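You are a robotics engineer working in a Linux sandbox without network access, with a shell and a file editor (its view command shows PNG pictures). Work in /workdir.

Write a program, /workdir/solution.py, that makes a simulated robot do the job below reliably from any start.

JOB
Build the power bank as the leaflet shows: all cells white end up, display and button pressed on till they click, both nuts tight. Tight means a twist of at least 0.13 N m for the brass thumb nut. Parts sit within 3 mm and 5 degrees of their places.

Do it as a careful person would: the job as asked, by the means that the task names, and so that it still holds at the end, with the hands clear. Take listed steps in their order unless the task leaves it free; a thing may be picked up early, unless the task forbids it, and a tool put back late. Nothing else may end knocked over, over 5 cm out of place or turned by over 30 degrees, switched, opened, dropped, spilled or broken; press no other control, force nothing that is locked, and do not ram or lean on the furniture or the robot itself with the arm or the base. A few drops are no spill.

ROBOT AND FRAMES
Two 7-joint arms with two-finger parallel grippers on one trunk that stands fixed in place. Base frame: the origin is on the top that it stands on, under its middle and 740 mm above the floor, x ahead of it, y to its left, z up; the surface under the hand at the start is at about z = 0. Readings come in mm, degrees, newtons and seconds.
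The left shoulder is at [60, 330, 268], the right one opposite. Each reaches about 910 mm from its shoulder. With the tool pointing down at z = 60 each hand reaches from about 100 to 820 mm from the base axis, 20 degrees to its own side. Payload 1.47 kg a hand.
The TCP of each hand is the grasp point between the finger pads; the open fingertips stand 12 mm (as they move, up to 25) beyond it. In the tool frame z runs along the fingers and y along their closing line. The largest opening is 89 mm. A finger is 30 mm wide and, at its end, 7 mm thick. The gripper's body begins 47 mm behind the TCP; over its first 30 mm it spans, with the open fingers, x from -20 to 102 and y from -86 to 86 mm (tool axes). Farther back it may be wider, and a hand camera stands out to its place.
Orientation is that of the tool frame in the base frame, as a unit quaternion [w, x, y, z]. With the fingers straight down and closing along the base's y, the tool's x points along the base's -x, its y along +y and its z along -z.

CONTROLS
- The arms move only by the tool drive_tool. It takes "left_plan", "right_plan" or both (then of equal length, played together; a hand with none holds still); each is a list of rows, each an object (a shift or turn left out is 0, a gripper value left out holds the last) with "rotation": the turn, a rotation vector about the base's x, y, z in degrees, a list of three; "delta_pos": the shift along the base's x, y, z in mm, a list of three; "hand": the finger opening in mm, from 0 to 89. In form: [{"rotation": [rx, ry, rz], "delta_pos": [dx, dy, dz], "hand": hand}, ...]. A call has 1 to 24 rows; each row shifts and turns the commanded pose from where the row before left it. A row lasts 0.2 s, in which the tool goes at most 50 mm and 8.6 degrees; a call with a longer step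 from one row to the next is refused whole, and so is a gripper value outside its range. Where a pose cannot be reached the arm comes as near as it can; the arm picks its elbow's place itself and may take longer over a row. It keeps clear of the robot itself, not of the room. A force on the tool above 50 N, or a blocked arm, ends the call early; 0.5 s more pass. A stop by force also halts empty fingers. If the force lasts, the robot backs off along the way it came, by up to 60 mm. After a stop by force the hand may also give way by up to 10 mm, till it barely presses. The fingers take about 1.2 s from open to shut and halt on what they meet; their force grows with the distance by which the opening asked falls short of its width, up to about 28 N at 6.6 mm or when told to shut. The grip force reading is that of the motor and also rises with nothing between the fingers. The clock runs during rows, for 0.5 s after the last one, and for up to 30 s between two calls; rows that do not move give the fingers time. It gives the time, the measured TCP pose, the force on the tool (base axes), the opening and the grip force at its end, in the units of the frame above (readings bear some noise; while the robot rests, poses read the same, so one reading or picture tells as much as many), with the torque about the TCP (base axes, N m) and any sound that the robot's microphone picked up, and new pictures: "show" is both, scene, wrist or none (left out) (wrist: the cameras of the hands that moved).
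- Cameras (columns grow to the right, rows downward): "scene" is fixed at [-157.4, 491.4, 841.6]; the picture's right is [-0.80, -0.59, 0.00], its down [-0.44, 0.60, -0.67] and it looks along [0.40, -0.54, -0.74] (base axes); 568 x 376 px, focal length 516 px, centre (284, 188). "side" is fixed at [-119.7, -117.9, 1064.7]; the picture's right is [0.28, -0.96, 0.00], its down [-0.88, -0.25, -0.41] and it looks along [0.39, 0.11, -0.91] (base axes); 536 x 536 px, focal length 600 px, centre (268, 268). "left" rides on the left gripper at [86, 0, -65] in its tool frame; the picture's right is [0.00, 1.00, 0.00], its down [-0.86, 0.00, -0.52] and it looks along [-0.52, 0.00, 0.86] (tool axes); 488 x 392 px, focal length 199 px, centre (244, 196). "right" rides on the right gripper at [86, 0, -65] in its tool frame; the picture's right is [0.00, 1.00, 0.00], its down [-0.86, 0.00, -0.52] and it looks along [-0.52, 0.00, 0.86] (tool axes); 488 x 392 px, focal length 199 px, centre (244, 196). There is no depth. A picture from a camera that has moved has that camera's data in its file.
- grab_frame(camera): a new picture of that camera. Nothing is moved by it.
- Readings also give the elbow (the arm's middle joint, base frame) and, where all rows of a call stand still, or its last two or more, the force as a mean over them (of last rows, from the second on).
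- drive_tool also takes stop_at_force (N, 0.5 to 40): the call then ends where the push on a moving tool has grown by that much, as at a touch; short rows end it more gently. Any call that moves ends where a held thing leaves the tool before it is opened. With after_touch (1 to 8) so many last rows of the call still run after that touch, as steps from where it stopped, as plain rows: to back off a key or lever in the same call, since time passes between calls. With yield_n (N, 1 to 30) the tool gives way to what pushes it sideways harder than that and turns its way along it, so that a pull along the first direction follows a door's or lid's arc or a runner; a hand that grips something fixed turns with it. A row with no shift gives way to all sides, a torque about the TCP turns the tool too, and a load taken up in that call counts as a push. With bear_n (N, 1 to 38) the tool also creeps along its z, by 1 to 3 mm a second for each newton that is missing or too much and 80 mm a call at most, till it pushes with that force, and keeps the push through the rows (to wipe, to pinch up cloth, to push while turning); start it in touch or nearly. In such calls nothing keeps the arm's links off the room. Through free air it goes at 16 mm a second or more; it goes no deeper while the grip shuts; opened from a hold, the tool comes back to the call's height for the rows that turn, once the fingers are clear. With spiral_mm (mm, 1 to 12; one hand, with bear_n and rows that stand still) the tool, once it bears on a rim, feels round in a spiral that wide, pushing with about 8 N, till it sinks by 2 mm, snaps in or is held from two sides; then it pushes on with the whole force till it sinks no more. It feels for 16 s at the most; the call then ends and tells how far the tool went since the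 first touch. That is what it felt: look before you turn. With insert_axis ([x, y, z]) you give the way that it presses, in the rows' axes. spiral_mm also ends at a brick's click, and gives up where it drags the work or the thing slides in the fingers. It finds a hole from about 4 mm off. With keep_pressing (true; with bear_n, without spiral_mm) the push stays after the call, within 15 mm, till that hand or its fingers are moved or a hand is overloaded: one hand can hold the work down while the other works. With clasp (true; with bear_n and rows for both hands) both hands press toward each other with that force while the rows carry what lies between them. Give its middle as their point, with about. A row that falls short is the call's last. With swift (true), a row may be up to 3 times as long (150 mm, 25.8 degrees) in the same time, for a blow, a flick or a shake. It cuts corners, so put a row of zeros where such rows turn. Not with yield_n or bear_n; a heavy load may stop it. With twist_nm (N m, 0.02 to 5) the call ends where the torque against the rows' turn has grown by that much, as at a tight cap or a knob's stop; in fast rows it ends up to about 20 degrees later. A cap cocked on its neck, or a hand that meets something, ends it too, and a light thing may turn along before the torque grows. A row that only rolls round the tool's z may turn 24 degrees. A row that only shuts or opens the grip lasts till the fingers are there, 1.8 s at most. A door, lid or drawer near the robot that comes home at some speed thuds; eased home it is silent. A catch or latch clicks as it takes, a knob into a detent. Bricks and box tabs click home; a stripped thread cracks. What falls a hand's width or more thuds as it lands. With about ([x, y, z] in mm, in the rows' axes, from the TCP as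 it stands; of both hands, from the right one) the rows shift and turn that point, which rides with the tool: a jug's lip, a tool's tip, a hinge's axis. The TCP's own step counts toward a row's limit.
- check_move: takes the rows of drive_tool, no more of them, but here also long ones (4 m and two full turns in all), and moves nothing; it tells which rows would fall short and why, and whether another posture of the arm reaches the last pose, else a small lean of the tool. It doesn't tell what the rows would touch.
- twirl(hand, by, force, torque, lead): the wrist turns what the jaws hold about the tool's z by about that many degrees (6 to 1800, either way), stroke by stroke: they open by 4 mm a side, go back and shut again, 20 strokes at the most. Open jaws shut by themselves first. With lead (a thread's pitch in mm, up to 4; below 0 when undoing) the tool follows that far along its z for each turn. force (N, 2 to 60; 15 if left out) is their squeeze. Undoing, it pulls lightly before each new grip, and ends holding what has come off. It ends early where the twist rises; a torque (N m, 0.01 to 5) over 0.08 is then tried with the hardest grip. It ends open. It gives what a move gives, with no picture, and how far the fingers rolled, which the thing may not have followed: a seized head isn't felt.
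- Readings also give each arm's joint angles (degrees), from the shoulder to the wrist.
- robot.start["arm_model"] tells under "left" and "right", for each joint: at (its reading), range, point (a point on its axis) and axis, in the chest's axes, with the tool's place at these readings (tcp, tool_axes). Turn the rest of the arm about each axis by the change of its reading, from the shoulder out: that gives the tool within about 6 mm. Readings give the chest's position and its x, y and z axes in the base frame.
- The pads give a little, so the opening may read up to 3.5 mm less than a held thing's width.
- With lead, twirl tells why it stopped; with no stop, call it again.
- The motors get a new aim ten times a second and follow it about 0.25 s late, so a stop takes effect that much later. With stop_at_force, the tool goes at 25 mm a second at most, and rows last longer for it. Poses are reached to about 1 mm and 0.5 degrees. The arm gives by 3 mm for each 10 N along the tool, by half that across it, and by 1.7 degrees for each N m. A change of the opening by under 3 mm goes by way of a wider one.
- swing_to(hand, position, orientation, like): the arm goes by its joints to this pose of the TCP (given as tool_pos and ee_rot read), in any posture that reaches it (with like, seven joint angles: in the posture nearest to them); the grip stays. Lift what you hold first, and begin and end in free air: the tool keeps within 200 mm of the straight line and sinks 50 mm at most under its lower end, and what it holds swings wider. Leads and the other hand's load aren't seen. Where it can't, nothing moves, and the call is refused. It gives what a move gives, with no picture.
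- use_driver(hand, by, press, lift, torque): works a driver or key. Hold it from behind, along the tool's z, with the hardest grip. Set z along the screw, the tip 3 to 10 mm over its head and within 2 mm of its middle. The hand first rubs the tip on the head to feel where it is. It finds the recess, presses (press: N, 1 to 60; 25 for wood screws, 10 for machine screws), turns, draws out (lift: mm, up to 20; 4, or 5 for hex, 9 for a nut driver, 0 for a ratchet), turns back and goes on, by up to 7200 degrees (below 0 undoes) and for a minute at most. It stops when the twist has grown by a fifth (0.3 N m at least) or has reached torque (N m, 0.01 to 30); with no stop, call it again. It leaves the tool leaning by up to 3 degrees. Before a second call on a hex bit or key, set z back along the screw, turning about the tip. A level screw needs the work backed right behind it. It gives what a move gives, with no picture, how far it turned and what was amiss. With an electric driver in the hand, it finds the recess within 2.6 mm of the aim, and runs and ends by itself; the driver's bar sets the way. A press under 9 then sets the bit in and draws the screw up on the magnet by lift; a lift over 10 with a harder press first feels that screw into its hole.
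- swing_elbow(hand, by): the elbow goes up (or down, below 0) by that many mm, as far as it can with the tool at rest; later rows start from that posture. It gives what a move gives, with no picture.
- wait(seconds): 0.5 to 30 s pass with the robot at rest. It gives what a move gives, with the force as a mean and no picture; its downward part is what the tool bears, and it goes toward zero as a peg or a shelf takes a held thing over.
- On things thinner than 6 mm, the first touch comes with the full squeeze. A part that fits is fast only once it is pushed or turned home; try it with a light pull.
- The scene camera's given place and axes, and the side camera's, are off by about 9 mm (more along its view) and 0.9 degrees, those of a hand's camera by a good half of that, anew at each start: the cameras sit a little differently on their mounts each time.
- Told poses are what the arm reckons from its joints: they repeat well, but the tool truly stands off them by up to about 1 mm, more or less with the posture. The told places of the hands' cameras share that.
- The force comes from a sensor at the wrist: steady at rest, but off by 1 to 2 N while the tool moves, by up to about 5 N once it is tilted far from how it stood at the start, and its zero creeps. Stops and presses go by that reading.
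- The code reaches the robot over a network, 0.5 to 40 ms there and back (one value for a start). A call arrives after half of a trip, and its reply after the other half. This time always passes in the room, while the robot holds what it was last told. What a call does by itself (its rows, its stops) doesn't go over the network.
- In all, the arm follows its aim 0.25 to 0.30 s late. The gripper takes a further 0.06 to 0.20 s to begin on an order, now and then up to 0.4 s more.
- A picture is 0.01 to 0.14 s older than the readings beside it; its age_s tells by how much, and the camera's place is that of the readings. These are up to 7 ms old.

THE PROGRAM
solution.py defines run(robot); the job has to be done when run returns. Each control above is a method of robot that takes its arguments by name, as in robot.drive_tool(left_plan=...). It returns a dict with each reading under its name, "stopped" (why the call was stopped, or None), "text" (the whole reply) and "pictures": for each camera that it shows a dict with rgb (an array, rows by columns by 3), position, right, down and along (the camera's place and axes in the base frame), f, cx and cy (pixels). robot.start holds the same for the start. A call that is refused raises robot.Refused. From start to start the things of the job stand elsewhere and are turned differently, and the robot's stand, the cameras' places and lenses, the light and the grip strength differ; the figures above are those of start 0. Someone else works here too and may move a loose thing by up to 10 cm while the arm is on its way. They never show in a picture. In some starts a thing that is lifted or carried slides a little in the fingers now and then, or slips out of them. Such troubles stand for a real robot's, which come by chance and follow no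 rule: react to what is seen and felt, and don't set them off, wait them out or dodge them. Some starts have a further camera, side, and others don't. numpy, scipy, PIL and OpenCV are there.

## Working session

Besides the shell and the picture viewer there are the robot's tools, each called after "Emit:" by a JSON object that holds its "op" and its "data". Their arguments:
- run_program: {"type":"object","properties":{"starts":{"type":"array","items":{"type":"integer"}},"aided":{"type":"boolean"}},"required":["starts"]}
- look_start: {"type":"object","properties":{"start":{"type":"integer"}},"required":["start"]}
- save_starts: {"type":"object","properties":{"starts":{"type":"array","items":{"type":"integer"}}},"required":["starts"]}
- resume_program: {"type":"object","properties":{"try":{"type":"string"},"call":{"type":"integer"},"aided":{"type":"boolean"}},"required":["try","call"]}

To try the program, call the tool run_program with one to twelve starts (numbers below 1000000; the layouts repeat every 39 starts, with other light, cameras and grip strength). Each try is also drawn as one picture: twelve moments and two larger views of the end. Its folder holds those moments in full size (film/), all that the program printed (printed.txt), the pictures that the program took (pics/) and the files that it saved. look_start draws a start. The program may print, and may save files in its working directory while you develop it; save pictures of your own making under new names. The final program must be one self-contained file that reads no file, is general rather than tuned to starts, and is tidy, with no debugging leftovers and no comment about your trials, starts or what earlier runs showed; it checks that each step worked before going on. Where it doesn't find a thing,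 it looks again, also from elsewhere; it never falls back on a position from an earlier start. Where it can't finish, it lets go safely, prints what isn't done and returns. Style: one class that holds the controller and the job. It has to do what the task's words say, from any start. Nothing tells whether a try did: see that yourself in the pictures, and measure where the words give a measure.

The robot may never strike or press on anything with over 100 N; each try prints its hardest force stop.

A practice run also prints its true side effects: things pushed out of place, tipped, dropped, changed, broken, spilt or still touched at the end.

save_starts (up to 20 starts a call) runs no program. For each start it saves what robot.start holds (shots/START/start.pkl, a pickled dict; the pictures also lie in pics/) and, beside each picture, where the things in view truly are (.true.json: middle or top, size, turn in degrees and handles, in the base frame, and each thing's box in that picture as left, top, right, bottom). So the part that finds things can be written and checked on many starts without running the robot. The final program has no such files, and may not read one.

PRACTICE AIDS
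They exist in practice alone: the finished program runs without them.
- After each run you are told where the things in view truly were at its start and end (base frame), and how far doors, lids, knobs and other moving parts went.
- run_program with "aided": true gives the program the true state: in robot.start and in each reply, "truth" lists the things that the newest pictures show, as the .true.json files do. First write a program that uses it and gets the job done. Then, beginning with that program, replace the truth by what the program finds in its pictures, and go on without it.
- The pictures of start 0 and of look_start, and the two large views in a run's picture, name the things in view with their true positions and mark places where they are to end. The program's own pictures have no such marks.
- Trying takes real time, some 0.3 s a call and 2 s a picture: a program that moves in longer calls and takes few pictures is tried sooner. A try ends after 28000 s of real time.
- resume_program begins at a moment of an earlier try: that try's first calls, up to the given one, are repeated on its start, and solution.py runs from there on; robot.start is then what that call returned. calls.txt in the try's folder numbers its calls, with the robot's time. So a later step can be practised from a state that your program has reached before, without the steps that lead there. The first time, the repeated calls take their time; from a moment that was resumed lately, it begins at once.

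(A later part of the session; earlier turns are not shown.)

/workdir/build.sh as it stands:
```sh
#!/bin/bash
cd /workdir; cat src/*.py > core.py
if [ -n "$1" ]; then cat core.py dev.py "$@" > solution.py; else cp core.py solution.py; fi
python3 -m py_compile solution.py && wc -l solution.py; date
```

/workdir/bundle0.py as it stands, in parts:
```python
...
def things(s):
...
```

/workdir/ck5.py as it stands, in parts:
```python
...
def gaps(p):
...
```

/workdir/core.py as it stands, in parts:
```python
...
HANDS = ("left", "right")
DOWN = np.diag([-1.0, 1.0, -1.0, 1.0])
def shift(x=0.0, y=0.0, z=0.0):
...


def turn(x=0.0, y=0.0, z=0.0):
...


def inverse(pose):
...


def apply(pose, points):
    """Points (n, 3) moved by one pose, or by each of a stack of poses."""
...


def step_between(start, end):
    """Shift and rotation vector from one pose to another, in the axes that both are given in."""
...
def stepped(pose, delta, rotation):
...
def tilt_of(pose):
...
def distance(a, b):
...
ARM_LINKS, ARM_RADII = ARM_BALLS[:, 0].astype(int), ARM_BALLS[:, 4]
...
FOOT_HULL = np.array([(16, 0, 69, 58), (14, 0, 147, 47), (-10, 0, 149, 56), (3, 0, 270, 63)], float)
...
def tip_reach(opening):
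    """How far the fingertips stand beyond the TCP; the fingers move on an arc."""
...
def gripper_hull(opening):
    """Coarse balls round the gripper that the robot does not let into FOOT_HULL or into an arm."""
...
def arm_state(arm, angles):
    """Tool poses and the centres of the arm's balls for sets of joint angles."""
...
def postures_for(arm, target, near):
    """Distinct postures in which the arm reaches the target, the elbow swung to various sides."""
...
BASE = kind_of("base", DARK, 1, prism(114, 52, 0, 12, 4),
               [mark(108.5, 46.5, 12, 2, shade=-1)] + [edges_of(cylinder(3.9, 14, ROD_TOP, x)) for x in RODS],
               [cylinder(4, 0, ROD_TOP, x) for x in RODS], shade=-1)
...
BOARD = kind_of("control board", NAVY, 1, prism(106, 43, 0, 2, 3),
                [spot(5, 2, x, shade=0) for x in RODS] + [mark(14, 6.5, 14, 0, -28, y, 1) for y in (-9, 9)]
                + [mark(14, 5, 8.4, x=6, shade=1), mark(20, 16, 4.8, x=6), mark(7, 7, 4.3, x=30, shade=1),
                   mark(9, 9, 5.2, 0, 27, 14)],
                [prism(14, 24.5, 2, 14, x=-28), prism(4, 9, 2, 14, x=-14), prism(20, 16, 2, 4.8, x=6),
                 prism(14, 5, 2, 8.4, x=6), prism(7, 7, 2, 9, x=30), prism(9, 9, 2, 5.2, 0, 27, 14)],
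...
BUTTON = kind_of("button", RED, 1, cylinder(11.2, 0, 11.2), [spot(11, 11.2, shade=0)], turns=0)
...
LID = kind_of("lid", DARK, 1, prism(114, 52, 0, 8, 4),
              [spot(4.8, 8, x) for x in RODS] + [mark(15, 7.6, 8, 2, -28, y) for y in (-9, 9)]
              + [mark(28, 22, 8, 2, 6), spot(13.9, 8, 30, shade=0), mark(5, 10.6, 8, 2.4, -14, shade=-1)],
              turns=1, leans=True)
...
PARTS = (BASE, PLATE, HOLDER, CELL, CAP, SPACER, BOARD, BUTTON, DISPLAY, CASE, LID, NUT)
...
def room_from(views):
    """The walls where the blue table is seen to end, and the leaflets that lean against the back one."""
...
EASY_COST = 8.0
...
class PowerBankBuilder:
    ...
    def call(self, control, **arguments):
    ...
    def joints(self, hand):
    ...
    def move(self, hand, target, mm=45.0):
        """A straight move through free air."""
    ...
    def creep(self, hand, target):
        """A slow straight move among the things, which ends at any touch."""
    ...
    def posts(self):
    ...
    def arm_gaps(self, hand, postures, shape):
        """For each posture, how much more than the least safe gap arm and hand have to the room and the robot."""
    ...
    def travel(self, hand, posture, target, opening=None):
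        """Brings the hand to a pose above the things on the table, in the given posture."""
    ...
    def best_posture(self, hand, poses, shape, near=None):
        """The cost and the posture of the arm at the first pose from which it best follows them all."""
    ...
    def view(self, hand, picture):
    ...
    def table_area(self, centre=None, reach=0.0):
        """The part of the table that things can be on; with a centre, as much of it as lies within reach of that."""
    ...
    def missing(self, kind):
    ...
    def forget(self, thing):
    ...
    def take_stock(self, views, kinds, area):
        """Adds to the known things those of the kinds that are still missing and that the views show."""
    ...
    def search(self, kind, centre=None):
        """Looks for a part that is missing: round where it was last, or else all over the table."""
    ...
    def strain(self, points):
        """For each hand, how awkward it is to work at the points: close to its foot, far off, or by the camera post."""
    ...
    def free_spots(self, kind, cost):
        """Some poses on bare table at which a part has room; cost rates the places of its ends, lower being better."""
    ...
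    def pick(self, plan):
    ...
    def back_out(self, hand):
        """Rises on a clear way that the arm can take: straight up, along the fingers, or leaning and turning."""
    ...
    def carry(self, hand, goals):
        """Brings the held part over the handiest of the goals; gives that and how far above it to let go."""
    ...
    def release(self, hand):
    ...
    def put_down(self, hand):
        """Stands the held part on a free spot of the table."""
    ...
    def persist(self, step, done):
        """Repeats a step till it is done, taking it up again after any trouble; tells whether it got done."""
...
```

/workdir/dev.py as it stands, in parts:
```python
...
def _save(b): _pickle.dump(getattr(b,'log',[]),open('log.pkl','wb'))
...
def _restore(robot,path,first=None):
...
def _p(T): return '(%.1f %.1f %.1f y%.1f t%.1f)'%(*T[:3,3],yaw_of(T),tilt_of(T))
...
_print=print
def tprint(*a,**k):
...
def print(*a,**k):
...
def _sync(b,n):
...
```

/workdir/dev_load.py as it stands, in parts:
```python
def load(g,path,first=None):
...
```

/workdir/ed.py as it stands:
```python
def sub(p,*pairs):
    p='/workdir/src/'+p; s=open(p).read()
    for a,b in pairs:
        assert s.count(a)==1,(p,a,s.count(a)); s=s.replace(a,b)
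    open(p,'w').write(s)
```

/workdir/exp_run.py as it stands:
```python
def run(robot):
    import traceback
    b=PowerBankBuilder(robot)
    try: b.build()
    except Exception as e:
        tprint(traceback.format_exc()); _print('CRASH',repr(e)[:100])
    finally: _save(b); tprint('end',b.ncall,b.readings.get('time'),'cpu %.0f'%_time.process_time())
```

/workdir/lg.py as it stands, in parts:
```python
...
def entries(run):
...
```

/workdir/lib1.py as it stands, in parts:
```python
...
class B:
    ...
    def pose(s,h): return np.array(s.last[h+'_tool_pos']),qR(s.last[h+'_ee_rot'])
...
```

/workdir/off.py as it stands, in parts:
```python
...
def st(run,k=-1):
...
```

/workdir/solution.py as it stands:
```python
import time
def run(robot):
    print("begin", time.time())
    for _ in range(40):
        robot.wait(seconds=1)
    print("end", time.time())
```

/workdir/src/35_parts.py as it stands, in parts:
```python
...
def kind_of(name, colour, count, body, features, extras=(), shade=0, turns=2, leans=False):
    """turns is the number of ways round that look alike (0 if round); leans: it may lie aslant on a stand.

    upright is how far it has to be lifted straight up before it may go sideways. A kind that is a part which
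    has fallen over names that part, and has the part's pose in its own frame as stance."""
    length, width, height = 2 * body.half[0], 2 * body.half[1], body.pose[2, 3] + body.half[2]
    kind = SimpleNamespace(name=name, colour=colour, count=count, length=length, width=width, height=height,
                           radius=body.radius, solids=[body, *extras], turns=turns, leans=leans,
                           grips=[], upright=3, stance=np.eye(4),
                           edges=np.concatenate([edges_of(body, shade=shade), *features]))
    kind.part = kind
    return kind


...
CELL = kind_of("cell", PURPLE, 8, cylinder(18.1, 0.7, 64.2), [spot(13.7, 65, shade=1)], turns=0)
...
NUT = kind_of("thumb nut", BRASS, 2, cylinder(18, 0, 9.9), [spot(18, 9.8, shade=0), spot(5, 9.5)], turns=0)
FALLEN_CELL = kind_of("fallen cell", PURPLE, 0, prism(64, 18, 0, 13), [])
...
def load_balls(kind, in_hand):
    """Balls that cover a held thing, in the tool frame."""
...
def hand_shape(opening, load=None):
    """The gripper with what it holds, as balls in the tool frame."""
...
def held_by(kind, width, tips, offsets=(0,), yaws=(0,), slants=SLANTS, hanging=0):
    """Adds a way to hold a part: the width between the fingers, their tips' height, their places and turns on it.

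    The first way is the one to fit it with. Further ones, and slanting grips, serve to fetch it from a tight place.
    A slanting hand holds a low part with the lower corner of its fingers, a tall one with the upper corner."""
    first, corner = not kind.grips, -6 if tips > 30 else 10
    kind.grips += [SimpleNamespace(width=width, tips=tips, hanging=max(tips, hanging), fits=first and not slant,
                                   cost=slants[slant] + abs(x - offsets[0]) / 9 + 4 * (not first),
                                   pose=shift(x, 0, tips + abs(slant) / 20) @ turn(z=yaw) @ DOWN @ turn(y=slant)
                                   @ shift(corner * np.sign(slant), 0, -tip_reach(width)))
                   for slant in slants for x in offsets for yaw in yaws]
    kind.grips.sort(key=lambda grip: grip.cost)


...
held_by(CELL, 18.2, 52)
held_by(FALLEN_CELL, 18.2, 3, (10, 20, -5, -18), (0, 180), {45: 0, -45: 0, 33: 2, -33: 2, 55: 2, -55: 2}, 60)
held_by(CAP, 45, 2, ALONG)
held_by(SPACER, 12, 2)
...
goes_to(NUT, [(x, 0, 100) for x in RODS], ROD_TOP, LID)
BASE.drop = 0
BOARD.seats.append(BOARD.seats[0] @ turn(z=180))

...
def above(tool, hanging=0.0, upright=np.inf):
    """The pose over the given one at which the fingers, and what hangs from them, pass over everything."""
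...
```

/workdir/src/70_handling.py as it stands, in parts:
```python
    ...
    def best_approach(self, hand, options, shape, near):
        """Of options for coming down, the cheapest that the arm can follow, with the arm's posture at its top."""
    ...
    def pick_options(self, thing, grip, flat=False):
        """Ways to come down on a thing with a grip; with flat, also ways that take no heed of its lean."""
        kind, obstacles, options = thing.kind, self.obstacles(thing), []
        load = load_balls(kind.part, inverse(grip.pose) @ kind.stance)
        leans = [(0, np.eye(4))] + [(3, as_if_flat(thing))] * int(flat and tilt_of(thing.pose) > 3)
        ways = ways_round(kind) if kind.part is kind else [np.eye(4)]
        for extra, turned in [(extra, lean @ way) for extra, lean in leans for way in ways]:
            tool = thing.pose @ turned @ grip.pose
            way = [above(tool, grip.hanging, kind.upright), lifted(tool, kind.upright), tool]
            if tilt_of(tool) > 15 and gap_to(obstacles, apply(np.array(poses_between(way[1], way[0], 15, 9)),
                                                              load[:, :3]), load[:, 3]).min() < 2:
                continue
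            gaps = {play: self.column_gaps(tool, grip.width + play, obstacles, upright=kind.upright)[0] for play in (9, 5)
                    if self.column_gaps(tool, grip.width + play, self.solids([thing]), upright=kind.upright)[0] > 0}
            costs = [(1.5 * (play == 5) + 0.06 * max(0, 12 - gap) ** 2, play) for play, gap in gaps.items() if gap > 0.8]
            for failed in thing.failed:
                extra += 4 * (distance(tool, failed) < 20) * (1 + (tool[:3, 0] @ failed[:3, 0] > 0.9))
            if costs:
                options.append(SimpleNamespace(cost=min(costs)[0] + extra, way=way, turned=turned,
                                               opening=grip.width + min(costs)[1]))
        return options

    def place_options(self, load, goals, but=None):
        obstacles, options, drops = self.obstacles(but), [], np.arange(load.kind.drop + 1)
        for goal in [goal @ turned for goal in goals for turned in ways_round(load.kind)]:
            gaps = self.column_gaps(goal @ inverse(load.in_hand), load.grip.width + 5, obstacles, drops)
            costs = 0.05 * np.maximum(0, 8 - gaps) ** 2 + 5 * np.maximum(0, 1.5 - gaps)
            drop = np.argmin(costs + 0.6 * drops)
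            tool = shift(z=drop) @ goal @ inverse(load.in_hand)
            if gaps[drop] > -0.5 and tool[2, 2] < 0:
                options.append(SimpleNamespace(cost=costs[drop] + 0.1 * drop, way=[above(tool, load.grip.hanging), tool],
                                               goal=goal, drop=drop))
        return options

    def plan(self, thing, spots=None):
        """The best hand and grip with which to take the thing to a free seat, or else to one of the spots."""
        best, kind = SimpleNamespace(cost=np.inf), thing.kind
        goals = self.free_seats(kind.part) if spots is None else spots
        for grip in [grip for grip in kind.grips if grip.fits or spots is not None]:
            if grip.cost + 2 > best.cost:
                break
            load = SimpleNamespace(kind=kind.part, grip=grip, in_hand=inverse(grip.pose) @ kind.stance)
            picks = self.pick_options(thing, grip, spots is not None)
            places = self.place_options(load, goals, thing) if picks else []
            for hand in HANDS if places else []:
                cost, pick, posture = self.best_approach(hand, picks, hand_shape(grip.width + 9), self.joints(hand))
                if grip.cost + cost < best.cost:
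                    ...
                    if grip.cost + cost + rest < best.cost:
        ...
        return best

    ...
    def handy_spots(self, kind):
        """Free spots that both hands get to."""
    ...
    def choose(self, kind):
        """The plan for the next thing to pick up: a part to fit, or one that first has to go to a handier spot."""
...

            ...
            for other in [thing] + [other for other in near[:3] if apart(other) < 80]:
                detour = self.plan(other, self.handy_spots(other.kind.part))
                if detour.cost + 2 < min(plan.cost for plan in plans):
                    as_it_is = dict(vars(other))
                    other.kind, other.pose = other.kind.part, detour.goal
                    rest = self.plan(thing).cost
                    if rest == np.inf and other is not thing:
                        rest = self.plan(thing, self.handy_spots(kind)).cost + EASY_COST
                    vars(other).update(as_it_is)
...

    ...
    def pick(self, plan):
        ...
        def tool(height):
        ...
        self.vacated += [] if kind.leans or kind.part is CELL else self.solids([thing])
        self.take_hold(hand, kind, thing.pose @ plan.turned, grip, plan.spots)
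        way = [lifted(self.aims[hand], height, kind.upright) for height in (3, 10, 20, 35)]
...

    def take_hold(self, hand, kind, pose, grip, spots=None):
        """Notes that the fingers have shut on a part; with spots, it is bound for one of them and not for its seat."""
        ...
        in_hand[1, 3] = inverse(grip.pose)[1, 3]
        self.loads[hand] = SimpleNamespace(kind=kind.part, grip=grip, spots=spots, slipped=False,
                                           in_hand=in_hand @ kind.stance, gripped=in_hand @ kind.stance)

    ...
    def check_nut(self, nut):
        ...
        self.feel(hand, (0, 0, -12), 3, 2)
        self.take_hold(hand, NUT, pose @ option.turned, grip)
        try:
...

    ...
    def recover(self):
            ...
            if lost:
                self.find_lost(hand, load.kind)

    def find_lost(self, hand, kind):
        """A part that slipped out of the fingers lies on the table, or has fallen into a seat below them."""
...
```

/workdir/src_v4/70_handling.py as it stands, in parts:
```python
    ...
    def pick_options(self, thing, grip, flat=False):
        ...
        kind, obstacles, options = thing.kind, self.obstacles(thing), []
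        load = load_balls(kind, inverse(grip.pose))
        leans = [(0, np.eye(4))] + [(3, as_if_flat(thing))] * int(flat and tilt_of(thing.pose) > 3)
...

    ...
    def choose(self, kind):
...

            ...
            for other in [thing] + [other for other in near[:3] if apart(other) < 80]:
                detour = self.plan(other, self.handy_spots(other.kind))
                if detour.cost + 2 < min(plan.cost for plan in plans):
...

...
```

```bash
cd /workdir && export OMP_NUM_THREADS=1 && python3 - <<'E'
from ed import sub
sub('35_parts.py',
('''    A slanting hand holds a low part with the lower corner of its fingers, a tall one with the upper corner."""''',
'''    A slanting hand holds a low part with the lower corner of its fingers, a tall one with the upper corner.
    It can also stand up a part that has fallen over, which an upright hand only lays down elsewhere."""'''),
('''fits=first and not slant,
''','''fits=first and not slant,
                                   carries=kind.part if slant else kind, stance=kind.stance if slant else np.eye(4),
'''),
('''held_by(FALLEN_CELL, 18.2, 3, (10, 20, -5, -18), (0, 180), {45: 0, -45: 0, 33: 2, -33: 2, 55: 2, -55: 2}, 60)
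''','''held_by(FALLEN_CELL, 18.2, 3, (10, 20, -5), slants={45: 0, 33: 2, 55: 2}, hanging=60)
held_by(FALLEN_CELL, 18.2, 3, (0, 20, -20), (0, 180), {0: 12})
'''),
('''grips=[], upright=3, stance=np.eye(4),''','''grips=[], upright=3, drop=0, stance=np.eye(4),'''),
('BASE.drop = 0\n',''))
sub('70_handling.py',
('load = load_balls(kind.part, inverse(grip.pose) @ kind.stance)','load = load_balls(kind, inverse(grip.pose))'),
('''            if gaps[drop] > -0.5 and tool[2, 2] < 0:
                options.append(SimpleNamespace(cost=costs[drop] + 0.1 * drop, way=[above(tool, load.grip.hanging), tool],
                                               goal=goal, drop=drop))
        return options
''','''            if gaps[drop] > -0.5 and tool[2, 2] < 0:
                cost = costs[drop] + 0.1 * drop + (self.standing_up_cost(goal) if load.kind is FALLEN_CELL else 0)
                options.append(SimpleNamespace(cost=cost, way=[above(tool, load.grip.hanging), tool], goal=goal, drop=drop))
        return options

    def standing_up_cost(self, pose):
        """How hard it would be to take a fallen cell from that pose with the grip that stands it up."""
        grip = FALLEN_CELL.grips[0]
        picks = self.pick_options(SimpleNamespace(kind=FALLEN_CELL, pose=pose, failed=[]), grip)
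        return min(self.best_approach(hand, picks, hand_shape(grip.width + 9), self.joints(hand))[0] for hand in HANDS)
'''),
('load = SimpleNamespace(kind=kind.part, grip=grip, in_hand=inverse(grip.pose) @ kind.stance)','load = SimpleNamespace(kind=grip.carries, grip=grip, in_hand=inverse(grip.pose) @ grip.stance)'),
('detour = self.plan(other, self.handy_spots(other.kind.part))','detour = self.plan(other, self.handy_spots(other.kind))'),
('other.kind, other.pose = other.kind.part, detour.goal','other.kind, other.pose = detour.grip.carries, detour.goal'),
('''if rest == np.inf and other is not thing:
                        rest = self.plan(thing, self.handy_spots(kind)).cost''','''if rest == np.inf and (other is not thing or thing.kind is FALLEN_CELL):
                        rest = self.plan(thing, self.handy_spots(thing.kind)).cost'''),
('''SimpleNamespace(kind=kind.part, grip=grip, spots=spots, slipped=False,
                                           in_hand=in_hand @ kind.stance, gripped=in_hand @ kind.stance)''','''SimpleNamespace(kind=grip.carries, grip=grip, spots=spots, slipped=False,
                                           in_hand=in_hand @ grip.stance, gripped=in_hand @ grip.stance)'''),
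('self.find_lost(hand, load.kind)','self.find_lost(hand, load.kind.part)'),
('def take_hold(self, hand, kind, pose, grip, spots=None):','def take_hold(self, hand, pose, grip, spots=None):'),
('self.take_hold(hand, kind, thing.pose @ plan.turned, grip, plan.spots)','self.take_hold(hand, thing.pose @ plan.turned, grip, plan.spots)'),
('self.take_hold(hand, NUT, pose @ option.turned, grip)','self.take_hold(hand, pose @ option.turned, grip)'),
)
E
./build.sh exp_run.py; cat > fc2.py <<'E'
from off import *
from off import _print,_p
import time
_print([(g.pose[:3,2].round(2),g.pose[:3,0].round(2),g.cost) for g in FALLEN_CELL.grips[:1]])
for run,p in (('039_start30',(174,289,9)),('039_start36',(412,84,9))):
    b=st(run,-1); es=lg.entries('runs/'+run)[-9:]; vs=[lg.view(globals(),e,b.posts()) for e in es]
    b.look_round=lambda *a:vs; b.search(CELL,shift(*p)); _print([(t.kind.name,_p(t.pose)) for t in b.things if t.kind.part is CELL])
    for k in range(5):
        t0=time.time(); p=b.choose(CELL); _print(p.cost,time.time()-t0)
        _print(p.thing.kind.name,p.hand,tilt_of(p.grip.pose),p.grip.pose[:3,3],p.posture.round(),p.spots and _p(p.goal))
        if p.spots: p.thing.kind,p.thing.pose=p.grip.carries,p.goal
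        else: break
E
python3 fc2.py
```

```text
1984 solution.py
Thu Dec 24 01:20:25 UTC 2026
[(array([-0.71,  0.  , -0.71]), array([-0.71,  0.  ,  0.71]), 0.0)]
[('fallen cell', '(173.7 289.3 0.0 y71.3 t0.0)')]
19.831650477479055 14.758429288864136
fallen cell left 45.00000000000001 [30.75  0.   30.14] [ -14.   -9.  -39.  131.    9.   98. -161.] (430.0 50.0 0.0 y-0.0 t0.0)
5.579834642078929 1.1441078186035156
cell left 0.0 [ 0.   0.  77.2] [ 37.   0.   0. 121.  -0.  59.  -8.] None
[('fallen cell', '(410.8 83.4 0.0 y-7.4 t0.0)')]
30.824777278169996 10.466176986694336
case left 0.0 [ 0.    0.   77.34] [ 42.  -9.  -0. 131.  -0.  58.  10.] (300.0 -150.0 0.0 y105.0 t0.0)
31.49484055681506 19.300471305847168
thumb nut left 0.0 [ 0.   0.  28.7] [ 56.  28.  -0.  92.   0.  60. -93.] (430.0 -220.0 0.0 y0.0 t0.0)
31.713548360906284 14.822845458984375
lid left 0.0 [ 0.    0.   23.34] [ 24. -20.   2. 153.  -5.  41. -36.] (360.0 280.0 0.0 y15.0 t0.0)
32.718223405895515 12.429612398147583
case left 0.0 [ 0.    0.   77.34] [ 63.  14.   0. 103.  -0.  63. -12.] (270.0 -250.0 0.0 y135.0 t0.0)
35.41313079647401 5.973320245742798
fallen cell left 0.0 [ 0.   0.  28.2] [ 35.  -2.  -0. 132.  -0.  50.  28.] (290.0 -80.0 0.0 y75.0 t0.0)
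```

```bash
cd /workdir && export OMP_NUM_THREADS=1 && python3 - <<'E'
from ed import sub
sub('70_handling.py',
('''                    rest = self.plan(thing).cost
                    if rest == np.inf and (other is not thing or thing.kind is FALLEN_CELL):
''','''                    rest = EASY_COST if other is thing and thing.kind is FALLEN_CELL else self.plan(thing).cost
                    if rest == np.inf and other is not thing:
'''))
E
./build.sh exp_run.py; python3 fc2.py; cat runs/039_start11/trace.txt | grep -n -A14 -e '--- button' | cut -c1-200
```

```text
1984 solution.py
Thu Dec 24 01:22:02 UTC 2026
[(array([-0.71,  0.  , -0.71]), array([-0.71,  0.  ,  0.71]), 0.0)]
[('fallen cell', '(173.7 289.3 0.0 y71.3 t0.0)')]
19.831650477479055 14.070951700210571
fallen cell left 45.00000000000001 [30.75  0.   30.14] [ -14.   -9.  -39.  131.    9.   98. -161.] (430.0 50.0 0.0 y-0.0 t0.0)
5.579834642078929 1.0899198055267334
cell left 0.0 [ 0.   0.  77.2] [ 37.   0.   0. 121.  -0.  59.  -8.] None
[('fallen cell', '(410.8 83.4 0.0 y-7.4 t0.0)')]
30.824777278169996 9.73055911064148
case left 0.0 [ 0.    0.   77.34] [ 42.  -9.  -0. 131.  -0.  58.  10.] (300.0 -150.0 0.0 y105.0 t0.0)
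29.28135159206067 16.415210008621216
fallen cell right 0.0 [ 0.   0.  28.2] [ 50.  18.  -0. 107.   0.  56.  57.] (190.0 50.0 0.0 y30.0 t0.0)
9.91527113303109 25.66517162322998
fallen cell left 45.00000000000001 [20.75  0.   30.14] [   6.    4.    6.  120.   28.   93. -146.] (440.0 -150.0 0.0 y45.0 t0.0)
5.069495022931196 1.0597751140594482
cell right 0.0 [ 0.   0.  77.2] [ 25.  -8.   0. 130.   0.  58.  -5.] None
291:--- button 537 798.2 cpu 88
292-  plan button right 26.32 20.2 42.0 11.2 [ 290. -110.]
293-  refit button (148.1 -330.2 -0.0 y0.6 t0.0) [1.45 0.81 -0.05|0.00 0.00 -0.00] 0.71/29
294-!! Trouble: the arm cannot get down to the button that way.
295-  plan button right 29.7 20.2 35.0 11.2 [ 290. -110.]
296-  refit button (147.5 -329.7 -0.0 y0.6 t0.0) [-0.54 0.58 0.01|0.00 0.00 0.00] 0.73/30
297-!! Trouble: the arm cannot get down to the button that way.
298-  plan button right 37.92 20.2 35.0 11.2 [ 290. -110.]
299-  refit button (147.6 -329.5 -0.0 y0.6 t0.0) [0.03 0.13 0.01|0.00 0.00 0.00] 0.75/31
300-!! Trouble: the arm cannot get down to the button that way.
301-  plan button right 45.87 20.2 35.0 11.2 [ 290. -110.]
302-  refit button (147.5 -329.5 -0.0 y0.6 t0.0) [-0.05 0.06 0.01|0.00 0.00 0.00] 0.75/31
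303-!! Trouble: the arm cannot get down to the button that way.
304-  plan button right 53.9 20.2 35.0 11.2 [ 290. -110.]
305-  refit button (147.5 -329.7 -0.0 y0.6 t0.0) [-0.00 -0.27 0.00|0.00 0.00 0.00] 0.71/30
```

```bash
cd /workdir && export OMP_NUM_THREADS=1 && cat > p11.py <<'E'
from off import *
from off import _print,_p
b=st('039_start11',-1)
t=[t for t in b.things if t.kind is BUTTON][0]; _print(_p(t.pose),[(o.kind.name,o.pose[:2,3].round()) for o in b.things+b.built[:1] if distance(o.pose,t.pose)<330])
feet=np.concatenate([FOOT_HULL[:, :3] + arm.foot for arm in b.arms.values()]), np.tile(FOOT_HULL[:, 3], 2)
for slant in (35,42,50,58,66,-42,-50,-58):
  for corner in (10,13,15):
    for op in (16.2,):
      best=[]
      for yaw in range(0,360,15):
        g=shift(0,0,4+abs(slant)/20)@turn(z=yaw)@DOWN@turn(y=slant)@shift(corner*np.sign(slant),0,-tip_reach(11.2))
        T=t.pose@g; h=gripper_hull(op)
        gaps=(np.linalg.norm(apply(T,h[:,:3])[:,None]-feet[0],axis=-1)-h[:,3:]-feet[1])
        best.append((gaps.min(),yaw,np.unravel_index(gaps.argmin(),gaps.shape),T))
      gp,yaw,ix,T=max(best,key=lambda e:e[0])
      sh=hand_shape(op); cs=[]
      for hnd in HANDS:
        ps=postures_for(b.arms[hnd],T,np.array([30,0,0,100,0,90,0.]))
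        if len(ps):
            cen=arm_state(b.arms[hnd],ps)[1]; low=(cen[:,ARM_LINKS<7,2]-ARM_RADII[ARM_LINKS<7]).min(1)
            cs.append((hnd,low.max().round(),b.arm_gaps(hnd,ps,sh).max().round(1)))
      _print(slant,corner,op,'gap %.1f yaw %d'%(gp,yaw),[int(i) for i in ix],'lowest %.1f'%(apply(T,sh.centres)[:,2]-sh.radii).min(),cs)
E
python3 p11.py; grep -h "fall short" -m2 runs/039_start11/calls.txt | cut -c1-600; ls runs/039_start11 | head -30 | tr '\n' ' '
```

```text
(147.6 -329.7 0.0 y0.6 t0.0) [('thumb nut', array([ 358., -177.])), ('button', array([ 148., -330.])), ('thumb nut', array([ 238., -328.])), ('display', array([ 421., -152.]))]
35 10 16.2 gap -16.9 yaw 300 [4, 4] lowest 2.6 [('right', np.float64(154.0), np.float64(-2.3))]
35 13 16.2 gap -19.2 yaw 300 [4, 4] lowest 4.4 [('right', np.float64(156.0), np.float64(-3.1))]
35 15 16.2 gap -20.6 yaw 300 [4, 4] lowest 5.5 [('right', np.float64(157.0), np.float64(-3.5))]
42 10 16.2 gap -6.2 yaw 0 [7, 5] lowest 2.5 [('left', np.float64(138.0), np.float64(1.3)), ('right', np.float64(138.0), np.float64(1.3))]
42 13 16.2 gap -8.3 yaw 0 [7, 5] lowest 4.5 [('left', np.float64(140.0), np.float64(0.6)), ('right', np.float64(140.0), np.float64(0.6))]
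42 15 16.2 gap -9.7 yaw 15 [7, 5] lowest 5.8 [('left', np.float64(142.0), np.float64(0.1)), ('right', np.float64(142.0), np.float64(0.1))]
50 10 16.2 gap 0.6 yaw 0 [0, 4] lowest 2.3 [('left', np.float64(117.0), np.float64(3.5)), ('right', np.float64(117.0), np.float64(3.5))]
50 13 16.2 gap -2.2 yaw 0 [0, 4] lowest 4.6 [('left', np.float64(119.0), np.float64(2.6)), ('right', np.float64(119.0), np.float64(2.6))]
50 15 16.2 gap -4.1 yaw 0 [0, 4] lowest 6.1 [('left', np.float64(121.0), np.float64(2.0)), ('right', np.float64(121.0), np.float64(2.0))]
58 10 16.2 gap 2.5 yaw 0 [0, 4] lowest 2.2 [('right', np.float64(93.0), np.float64(-1.0))]
58 13 16.2 gap -0.2 yaw 0 [0, 4] lowest 4.7 [('right', np.float64(95.0), np.float64(-1.0))]
58 15 16.2 gap -2.0 yaw 0 [0, 4] lowest 6.4 [('right', np.float64(97.0), np.float64(-1.0))]
66 10 16.2 gap 4.4 yaw 0 [0, 4] lowest 2.1 [('right', np.float64(66.0), np.float64(-1.0))]
66 13 16.2 gap 1.9 yaw 0 [0, 4] lowest 4.9 [('right', np.float64(69.0), np.float64(-1.0))]
66 15 16.2 gap 0.3 yaw 0 [0, 4] lowest 6.7 [('right', np.float64(71.0), np.float64(-1.0))]
-42 10 16.2 gap -1.1 yaw 180 [3, 4] lowest 2.5 [('left', np.float64(138.0), np.float64(3.0)), ('right', np.float64(138.0), np.float64(3.0))]
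-42 13 16.2 gap -4.0 yaw 180 [3, 4] lowest 4.5 [('left', np.float64(140.0), np.float64(2.0)), ('right', np.float64(140.0), np.float64(2.0))]
-42 15 16.2 gap -6.0 yaw 180 [3, 4] lowest 5.8 [('left', np.float64(142.0), np.float64(1.3)), ('right', np.float64(142.0), np.float64(1.3))]
-50 10 16.2 gap 0.6 yaw 180 [3, 4] lowest -11.2 [('left', np.float64(117.0), np.float64(3.5)), ('right', np.float64(117.0), np.float64(3.5))]
-50 13 16.2 gap -2.2 yaw 180 [3, 4] lowest -8.9 [('left', np.float64(119.0), np.float64(2.6)), ('right', np.float64(120.0), np.float64(2.6))]
-50 15 16.2 gap -4.1 yaw 180 [3, 4] lowest -7.4 [('left', np.float64(121.0), np.float64(2.0)), ('right', np.float64(121.0), np.float64(2.0))]
-58 10 16.2 gap 2.5 yaw 180 [3, 4] lowest -30.2 [('right', np.float64(93.0), np.float64(-1.0))]
-58 13 16.2 gap -0.2 yaw 180 [3, 4] lowest -27.6 [('right', np.float64(96.0), np.float64(-1.0))]
-58 15 16.2 gap -2.0 yaw 180 [3, 4] lowest -25.9 [('right', np.float64(97.0), np.float64(-1.0))]
calls.txt film film.png log.pkl pics printed.txt solution.py state_0000.pkl state_0030.pkl state_0069.pkl state_0108.pkl state_0140.pkl state_0175.pkl state_0210.pkl state_0244.pkl state_0277.pkl state_0315.pkl state_0349.pkl state_0390.pkl state_0426.pkl state_0463.pkl state_0503.pkl state_0537.pkl state_0602.pkl swings.txt trace.txt 
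```

```bash
cd /workdir && export OMP_NUM_THREADS=1 && ls runs/037_start21/*.pkl | head -3 && cat > exp_fall.py <<'E'
def _which(robot):
    for n in range(39):
        s=_pickle.load(open('/workdir/shots/%d/start.pkl'%n,'rb'))
        if np.abs(np.array(s['right_tool_pos'])-robot.start['right_tool_pos']).max()<0.3 and np.abs(np.array(s['left_tool_pos'])-robot.start['left_tool_pos']).max()<0.3: return n
def _load(robot,n):
    f=sorted(_glob.glob('/workdir/runs/03[789]_start%d/state_*.pkl'%n),key=lambda p:(-int(p.split('/')[-2][:3]),p))[0]
    b=_restore(robot,f); _sync(b,0); b.tag=''; b.heard=''
    b.room=room_from(b.overview); b.take_stock(b.overview,PARTS,b.table_area())
    if not b.built:
        base=next(t for t in b.things if t.kind is BASE); b.forget(base); b.built.append(SimpleNamespace(kind=BASE,seat=np.eye(4),pose=base.pose))
    return b
def _truth(b,word,near):
    b.call('wait',seconds=1); r=b.call('grab_frame',camera='scene')
    ts=[t for t in r.get('truth',[]) if word in str(t.get('name',t))]
    tprint('TRUTH',[t for t in ts if np.linalg.norm(np.array(t.get('middle',t.get('top')))[:2]-near[:2,3])<90])
def _detours(b,kind):
    state=SimpleNamespace(done=False)
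    def step():
        hand=next((h for h in HANDS if b.loads[h]),None)
        if hand is None:
            if not any(t.kind.part is kind for t in b.things): b.search(kind)
            if not any(t.kind.part is kind for t in b.things): raise RuntimeError('not found')
            plan=b.choose(kind)
            if plan.cost==np.inf: raise RuntimeError('out of reach')
            tprint('  plan',plan.thing.kind.name,_p(plan.thing.pose),plan.hand,round(plan.cost,1),round(tilt_of(plan.grip.pose)),plan.grip.width,plan.spots and _p(plan.goal),b.readings.get('time'))
            if plan.spots is None: state.done=True; return
            hand=plan.hand; b.pick(plan)
        b.put_down(hand); _truth(b,kind.name.split()[-1],b.things[-1].pose)
    tprint('RESULT',kind.name,b.persist(step,lambda:state.done))
def _topple(b,rng):
    t=next(t for t in b.things if t.kind is CELL)
    plan=b.plan(t,b.free_spots(CELL,lambda e:b.strain(e).max(-1).min(0)+3*rng.uniform(size=len(e))))
    b.pick(plan); h=plan.hand; load=b.loads[h]
    goal,_=b.carry(h,load.spots); T=shift(z=25)@goal@inverse(load.in_hand)
    b.creep(h,T); b.move(h,T@turn(y=30),mm=10); b.release(h); b.call('wait',seconds=2); b.aims[h]=b.tool(h)
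    _truth(b,'cell',goal); b.back_out(h); b.find_lost(h,CELL)
def _probe(b):
    t=next(t for t in b.things if t.kind is BUTTON); h='right'; out=np.array([1.,0,0])
    for slant in (-42,42,50):
        g=lambda s:t.pose@shift(0,0,4+abs(s)/20)@turn(z=180*(s<0))@DOWN@turn(y=s)@shift(10*np.sign(s),0,-tip_reach(11.2))
        T=g(slant); A=above(shift(25)@T,4,3); cost,q=b.best_posture(h,[A,shift(25)@T],hand_shape(16.2))
        tprint('slant',slant,cost,q)
        if q is None: continue
        for op in (20.2,16.2):
            b.travel(h,q,A,op)
            for s in {-42:(-35,-42,-46),42:(42,),50:(50,58,66)}[slant]:
              for yaw in (0,20,-20):
                G=shift(*t.pose[:3,3])@turn(z=yaw)@shift(*-t.pose[:3,3])@g(s)
                line=[stepped(b.aims[h],*[v*k for v in step_between(b.aims[h],shift(18)@G)]) for k in np.linspace(0,1,5)]+[shift(18-1.5*i)@G for i in range(1,21)]
                rows=[dict(zip(('delta_pos','rotation'),[v.tolist() for v in step_between(p,r)])) for p,r in zip(line,line[1:])]
                tprint('PROBE',s,yaw,op,b.robot.check_move(**{h+'_plan':rows})['text'][:330].replace('\n',' '))
def run(robot):
    import traceback
    n=_which(robot); b=_load(robot,n); rng=np.random.default_rng(n)
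    try:
        if n in (16,26): _detours(b,BOARD)
        elif n==21: _detours(b,LID)
        elif n==11: _probe(b)
        else:
            cells=sorted((t for t in b.things if t.kind is CELL),key=lambda t:b.plan(t).cost)
            clone=SimpleNamespace(**{**vars(CELL),'name':'cell2'}); clone.part=clone
            for t in cells[1:]: t.kind=clone
            for k in range(2):
                if b.readings.get('time',0)>520 or not any(t.kind is CELL for t in b.things): break
                tprint('=== topple',k,b.readings.get('time')); _topple(b,rng); _detours(b,CELL)
    except Exception as e:
        tprint(traceback.format_exc()); _print('CRASH',repr(e)[:100])
    finally: _save(b); tprint('end',b.ncall,b.readings.get('time'),'cpu %.0f'%_time.process_time())
E
./build.sh exp_fall.py; cat > t_fall.py <<'E'
from off import *
from off import _print,_p
import off,pickle
exec(open('exp_fall.py').read(),vars(off))
for n in (21,22,16):
    s=pickle.load(open('shots/%d/start.pkl'%n,'rb')); r=SimpleNamespace(start=s)
    b=off._load(r,off._which(r)); _print(n,off._which(r),len(b.things),len(b.built),len(b.overview),[k.name for k in PARTS if b.missing(k)])
import json; _print(json.load(open(glob.glob('shots/22/*/*scene.true.json')[0])) if 0 else open(glob.glob('shots/22/**/*scene*true.json',recursive=True)[0]).read()[:500])
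E
python3 t_fall.py
```

```text
runs/037_start21/log.pkl
runs/037_start21/state_0047.pkl
runs/037_start21/state_0072.pkl
2045 solution.py
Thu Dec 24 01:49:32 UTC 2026
21 21 22 1 14 []
22 22 22 1 11 []
16 16 22 1 11 []
{"time_s": 0.0, "things": [{"name": "power bank base", "centre": [300.0, -46.0, 54.0], "size": [114.0, 52.0, 108.0], "yaw": -109.0, "tilt": 0, "foot_top_z": [0.0, 108.0], "box": [265, 160, 287, 219]}, {"name": "green contact plate", "centre": [164.0, -138.0, 3.0], "size": [107.0, 45.0, 5.0], "yaw": -97.0, "tilt": 0, "foot_top_z": [0.0, 5.0], "box": [303, 156, 326, 184]}, {"name": "black cell holder", "centre": [356.0, -180.0, 12.0], "size": [107.0, 45.0, 24.0], "yaw": -4.0, "tilt": 0, "foot_top_
```

```bash
cd /workdir && python3 - <<'E'
import pickle
l=pickle.load(open('runs/039_start36/log.pkl','rb')); t=l[-1]['truth']; print(type(t),str(t)[:400]); print([x for x in t if 'purple' in x['name']][:8])
E
python3 - <<'E'
s=open('/workdir/exp_fall.py').read()
s=s.replace("tprint('TRUTH',[t for t in ts if np.linalg.norm(np.array(t.get('middle',t.get('top')))[:2]-near[:2,3])<90])","tprint('TRUTH',[(t.get('centre'),t.get('yaw'),t.get('tilt')) for t in ts if np.linalg.norm(np.array(t.get('centre',(0,0)))[:2]-near[:2,3])<70])")
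s=s.replace("r=b.call('grab_frame',camera='scene')","r=b.robot.grab_frame(camera='scene')")
open('/workdir/exp_fall.py','w').write(s)
E
./build.sh exp_fall.py
```

```text
<class 'list'> [{'name': 'power bank base', 'centre': [409.0, -63.0, 54.0], 'size': [114.0, 52.0, 108.0], 'yaw': 1.0, 'tilt': 0, 'foot_top_z': [0.0, 108.0]}, {'name': 'green contact plate', 'centre': [409.0, -63.0, 5.0], 'size': [107.0, 45.0, 5.0], 'yaw': 1.0, 'tilt': 0, 'foot_top_z': [3.0, 8.0]}, {'name': 'black cell holder', 'centre': [409.0, -63.0, 20.0], 'size': [107.0, 45.0, 24.0], 'yaw': 1.0, 'tilt': 0, 'f
[{'name': 'purple cell', 'centre': [399.0, -53.0, 40.0], 'size': [18.0, 18.0, 65.0], 'yaw': -115.0, 'tilt': 0, 'foot_top_z': [8.0, 73.0]}, {'name': 'purple cell', 'centre': [412.0, 84.0, 9.0], 'size': [18.0, 18.0, 65.0], 'yaw': 82.0, 'tilt': 90, 'foot_top_z': [-2.0, 20.0]}, {'name': 'purple cell', 'centre': [398.0, -74.0, 40.0], 'size': [18.0, 18.0, 65.0], 'yaw': 19.0, 'tilt': 0, 'foot_top_z': [8.0, 73.0]}, {'name': 'purple cell', 'centre': [378.0, -74.0, 40.0], 'size': [18.0, 18.0, 65.0], 'yaw': 28.0, 'tilt': 0, 'foot_top_z': [8.0, 73.0]}, {'name': 'purple cell', 'centre': [419.0, -52.0, 40.0], 'size': [18.0, 18.0, 65.0], 'yaw': 6.0, 'tilt': 0, 'foot_top_z': [8.0, 73.0]}, {'name': 'purple cell', 'centre': [441.0, -73.0, 40.0], 'size': [18.0, 18.0, 65.0], 'yaw': 87.0, 'tilt': 0, 'foot_top_z': [8.0, 73.0]}, {'name': 'purple cell', 'centre': [440.0, -52.0, 40.0], 'size': [18.0, 18.0, 65.0], 'yaw': 148.0, 'tilt': 0, 'foot_top_z': [8.0, 73.0]}, {'name': 'purple cell', 'centre': [420.0, -73.0, 40.0], 'size': [18.0, 18.0, 65.0], 'yaw': -121.0, 'tilt': 0, 'foot_top_z': [8.0, 73.0]}]
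2045 solution.py
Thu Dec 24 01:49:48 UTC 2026
```

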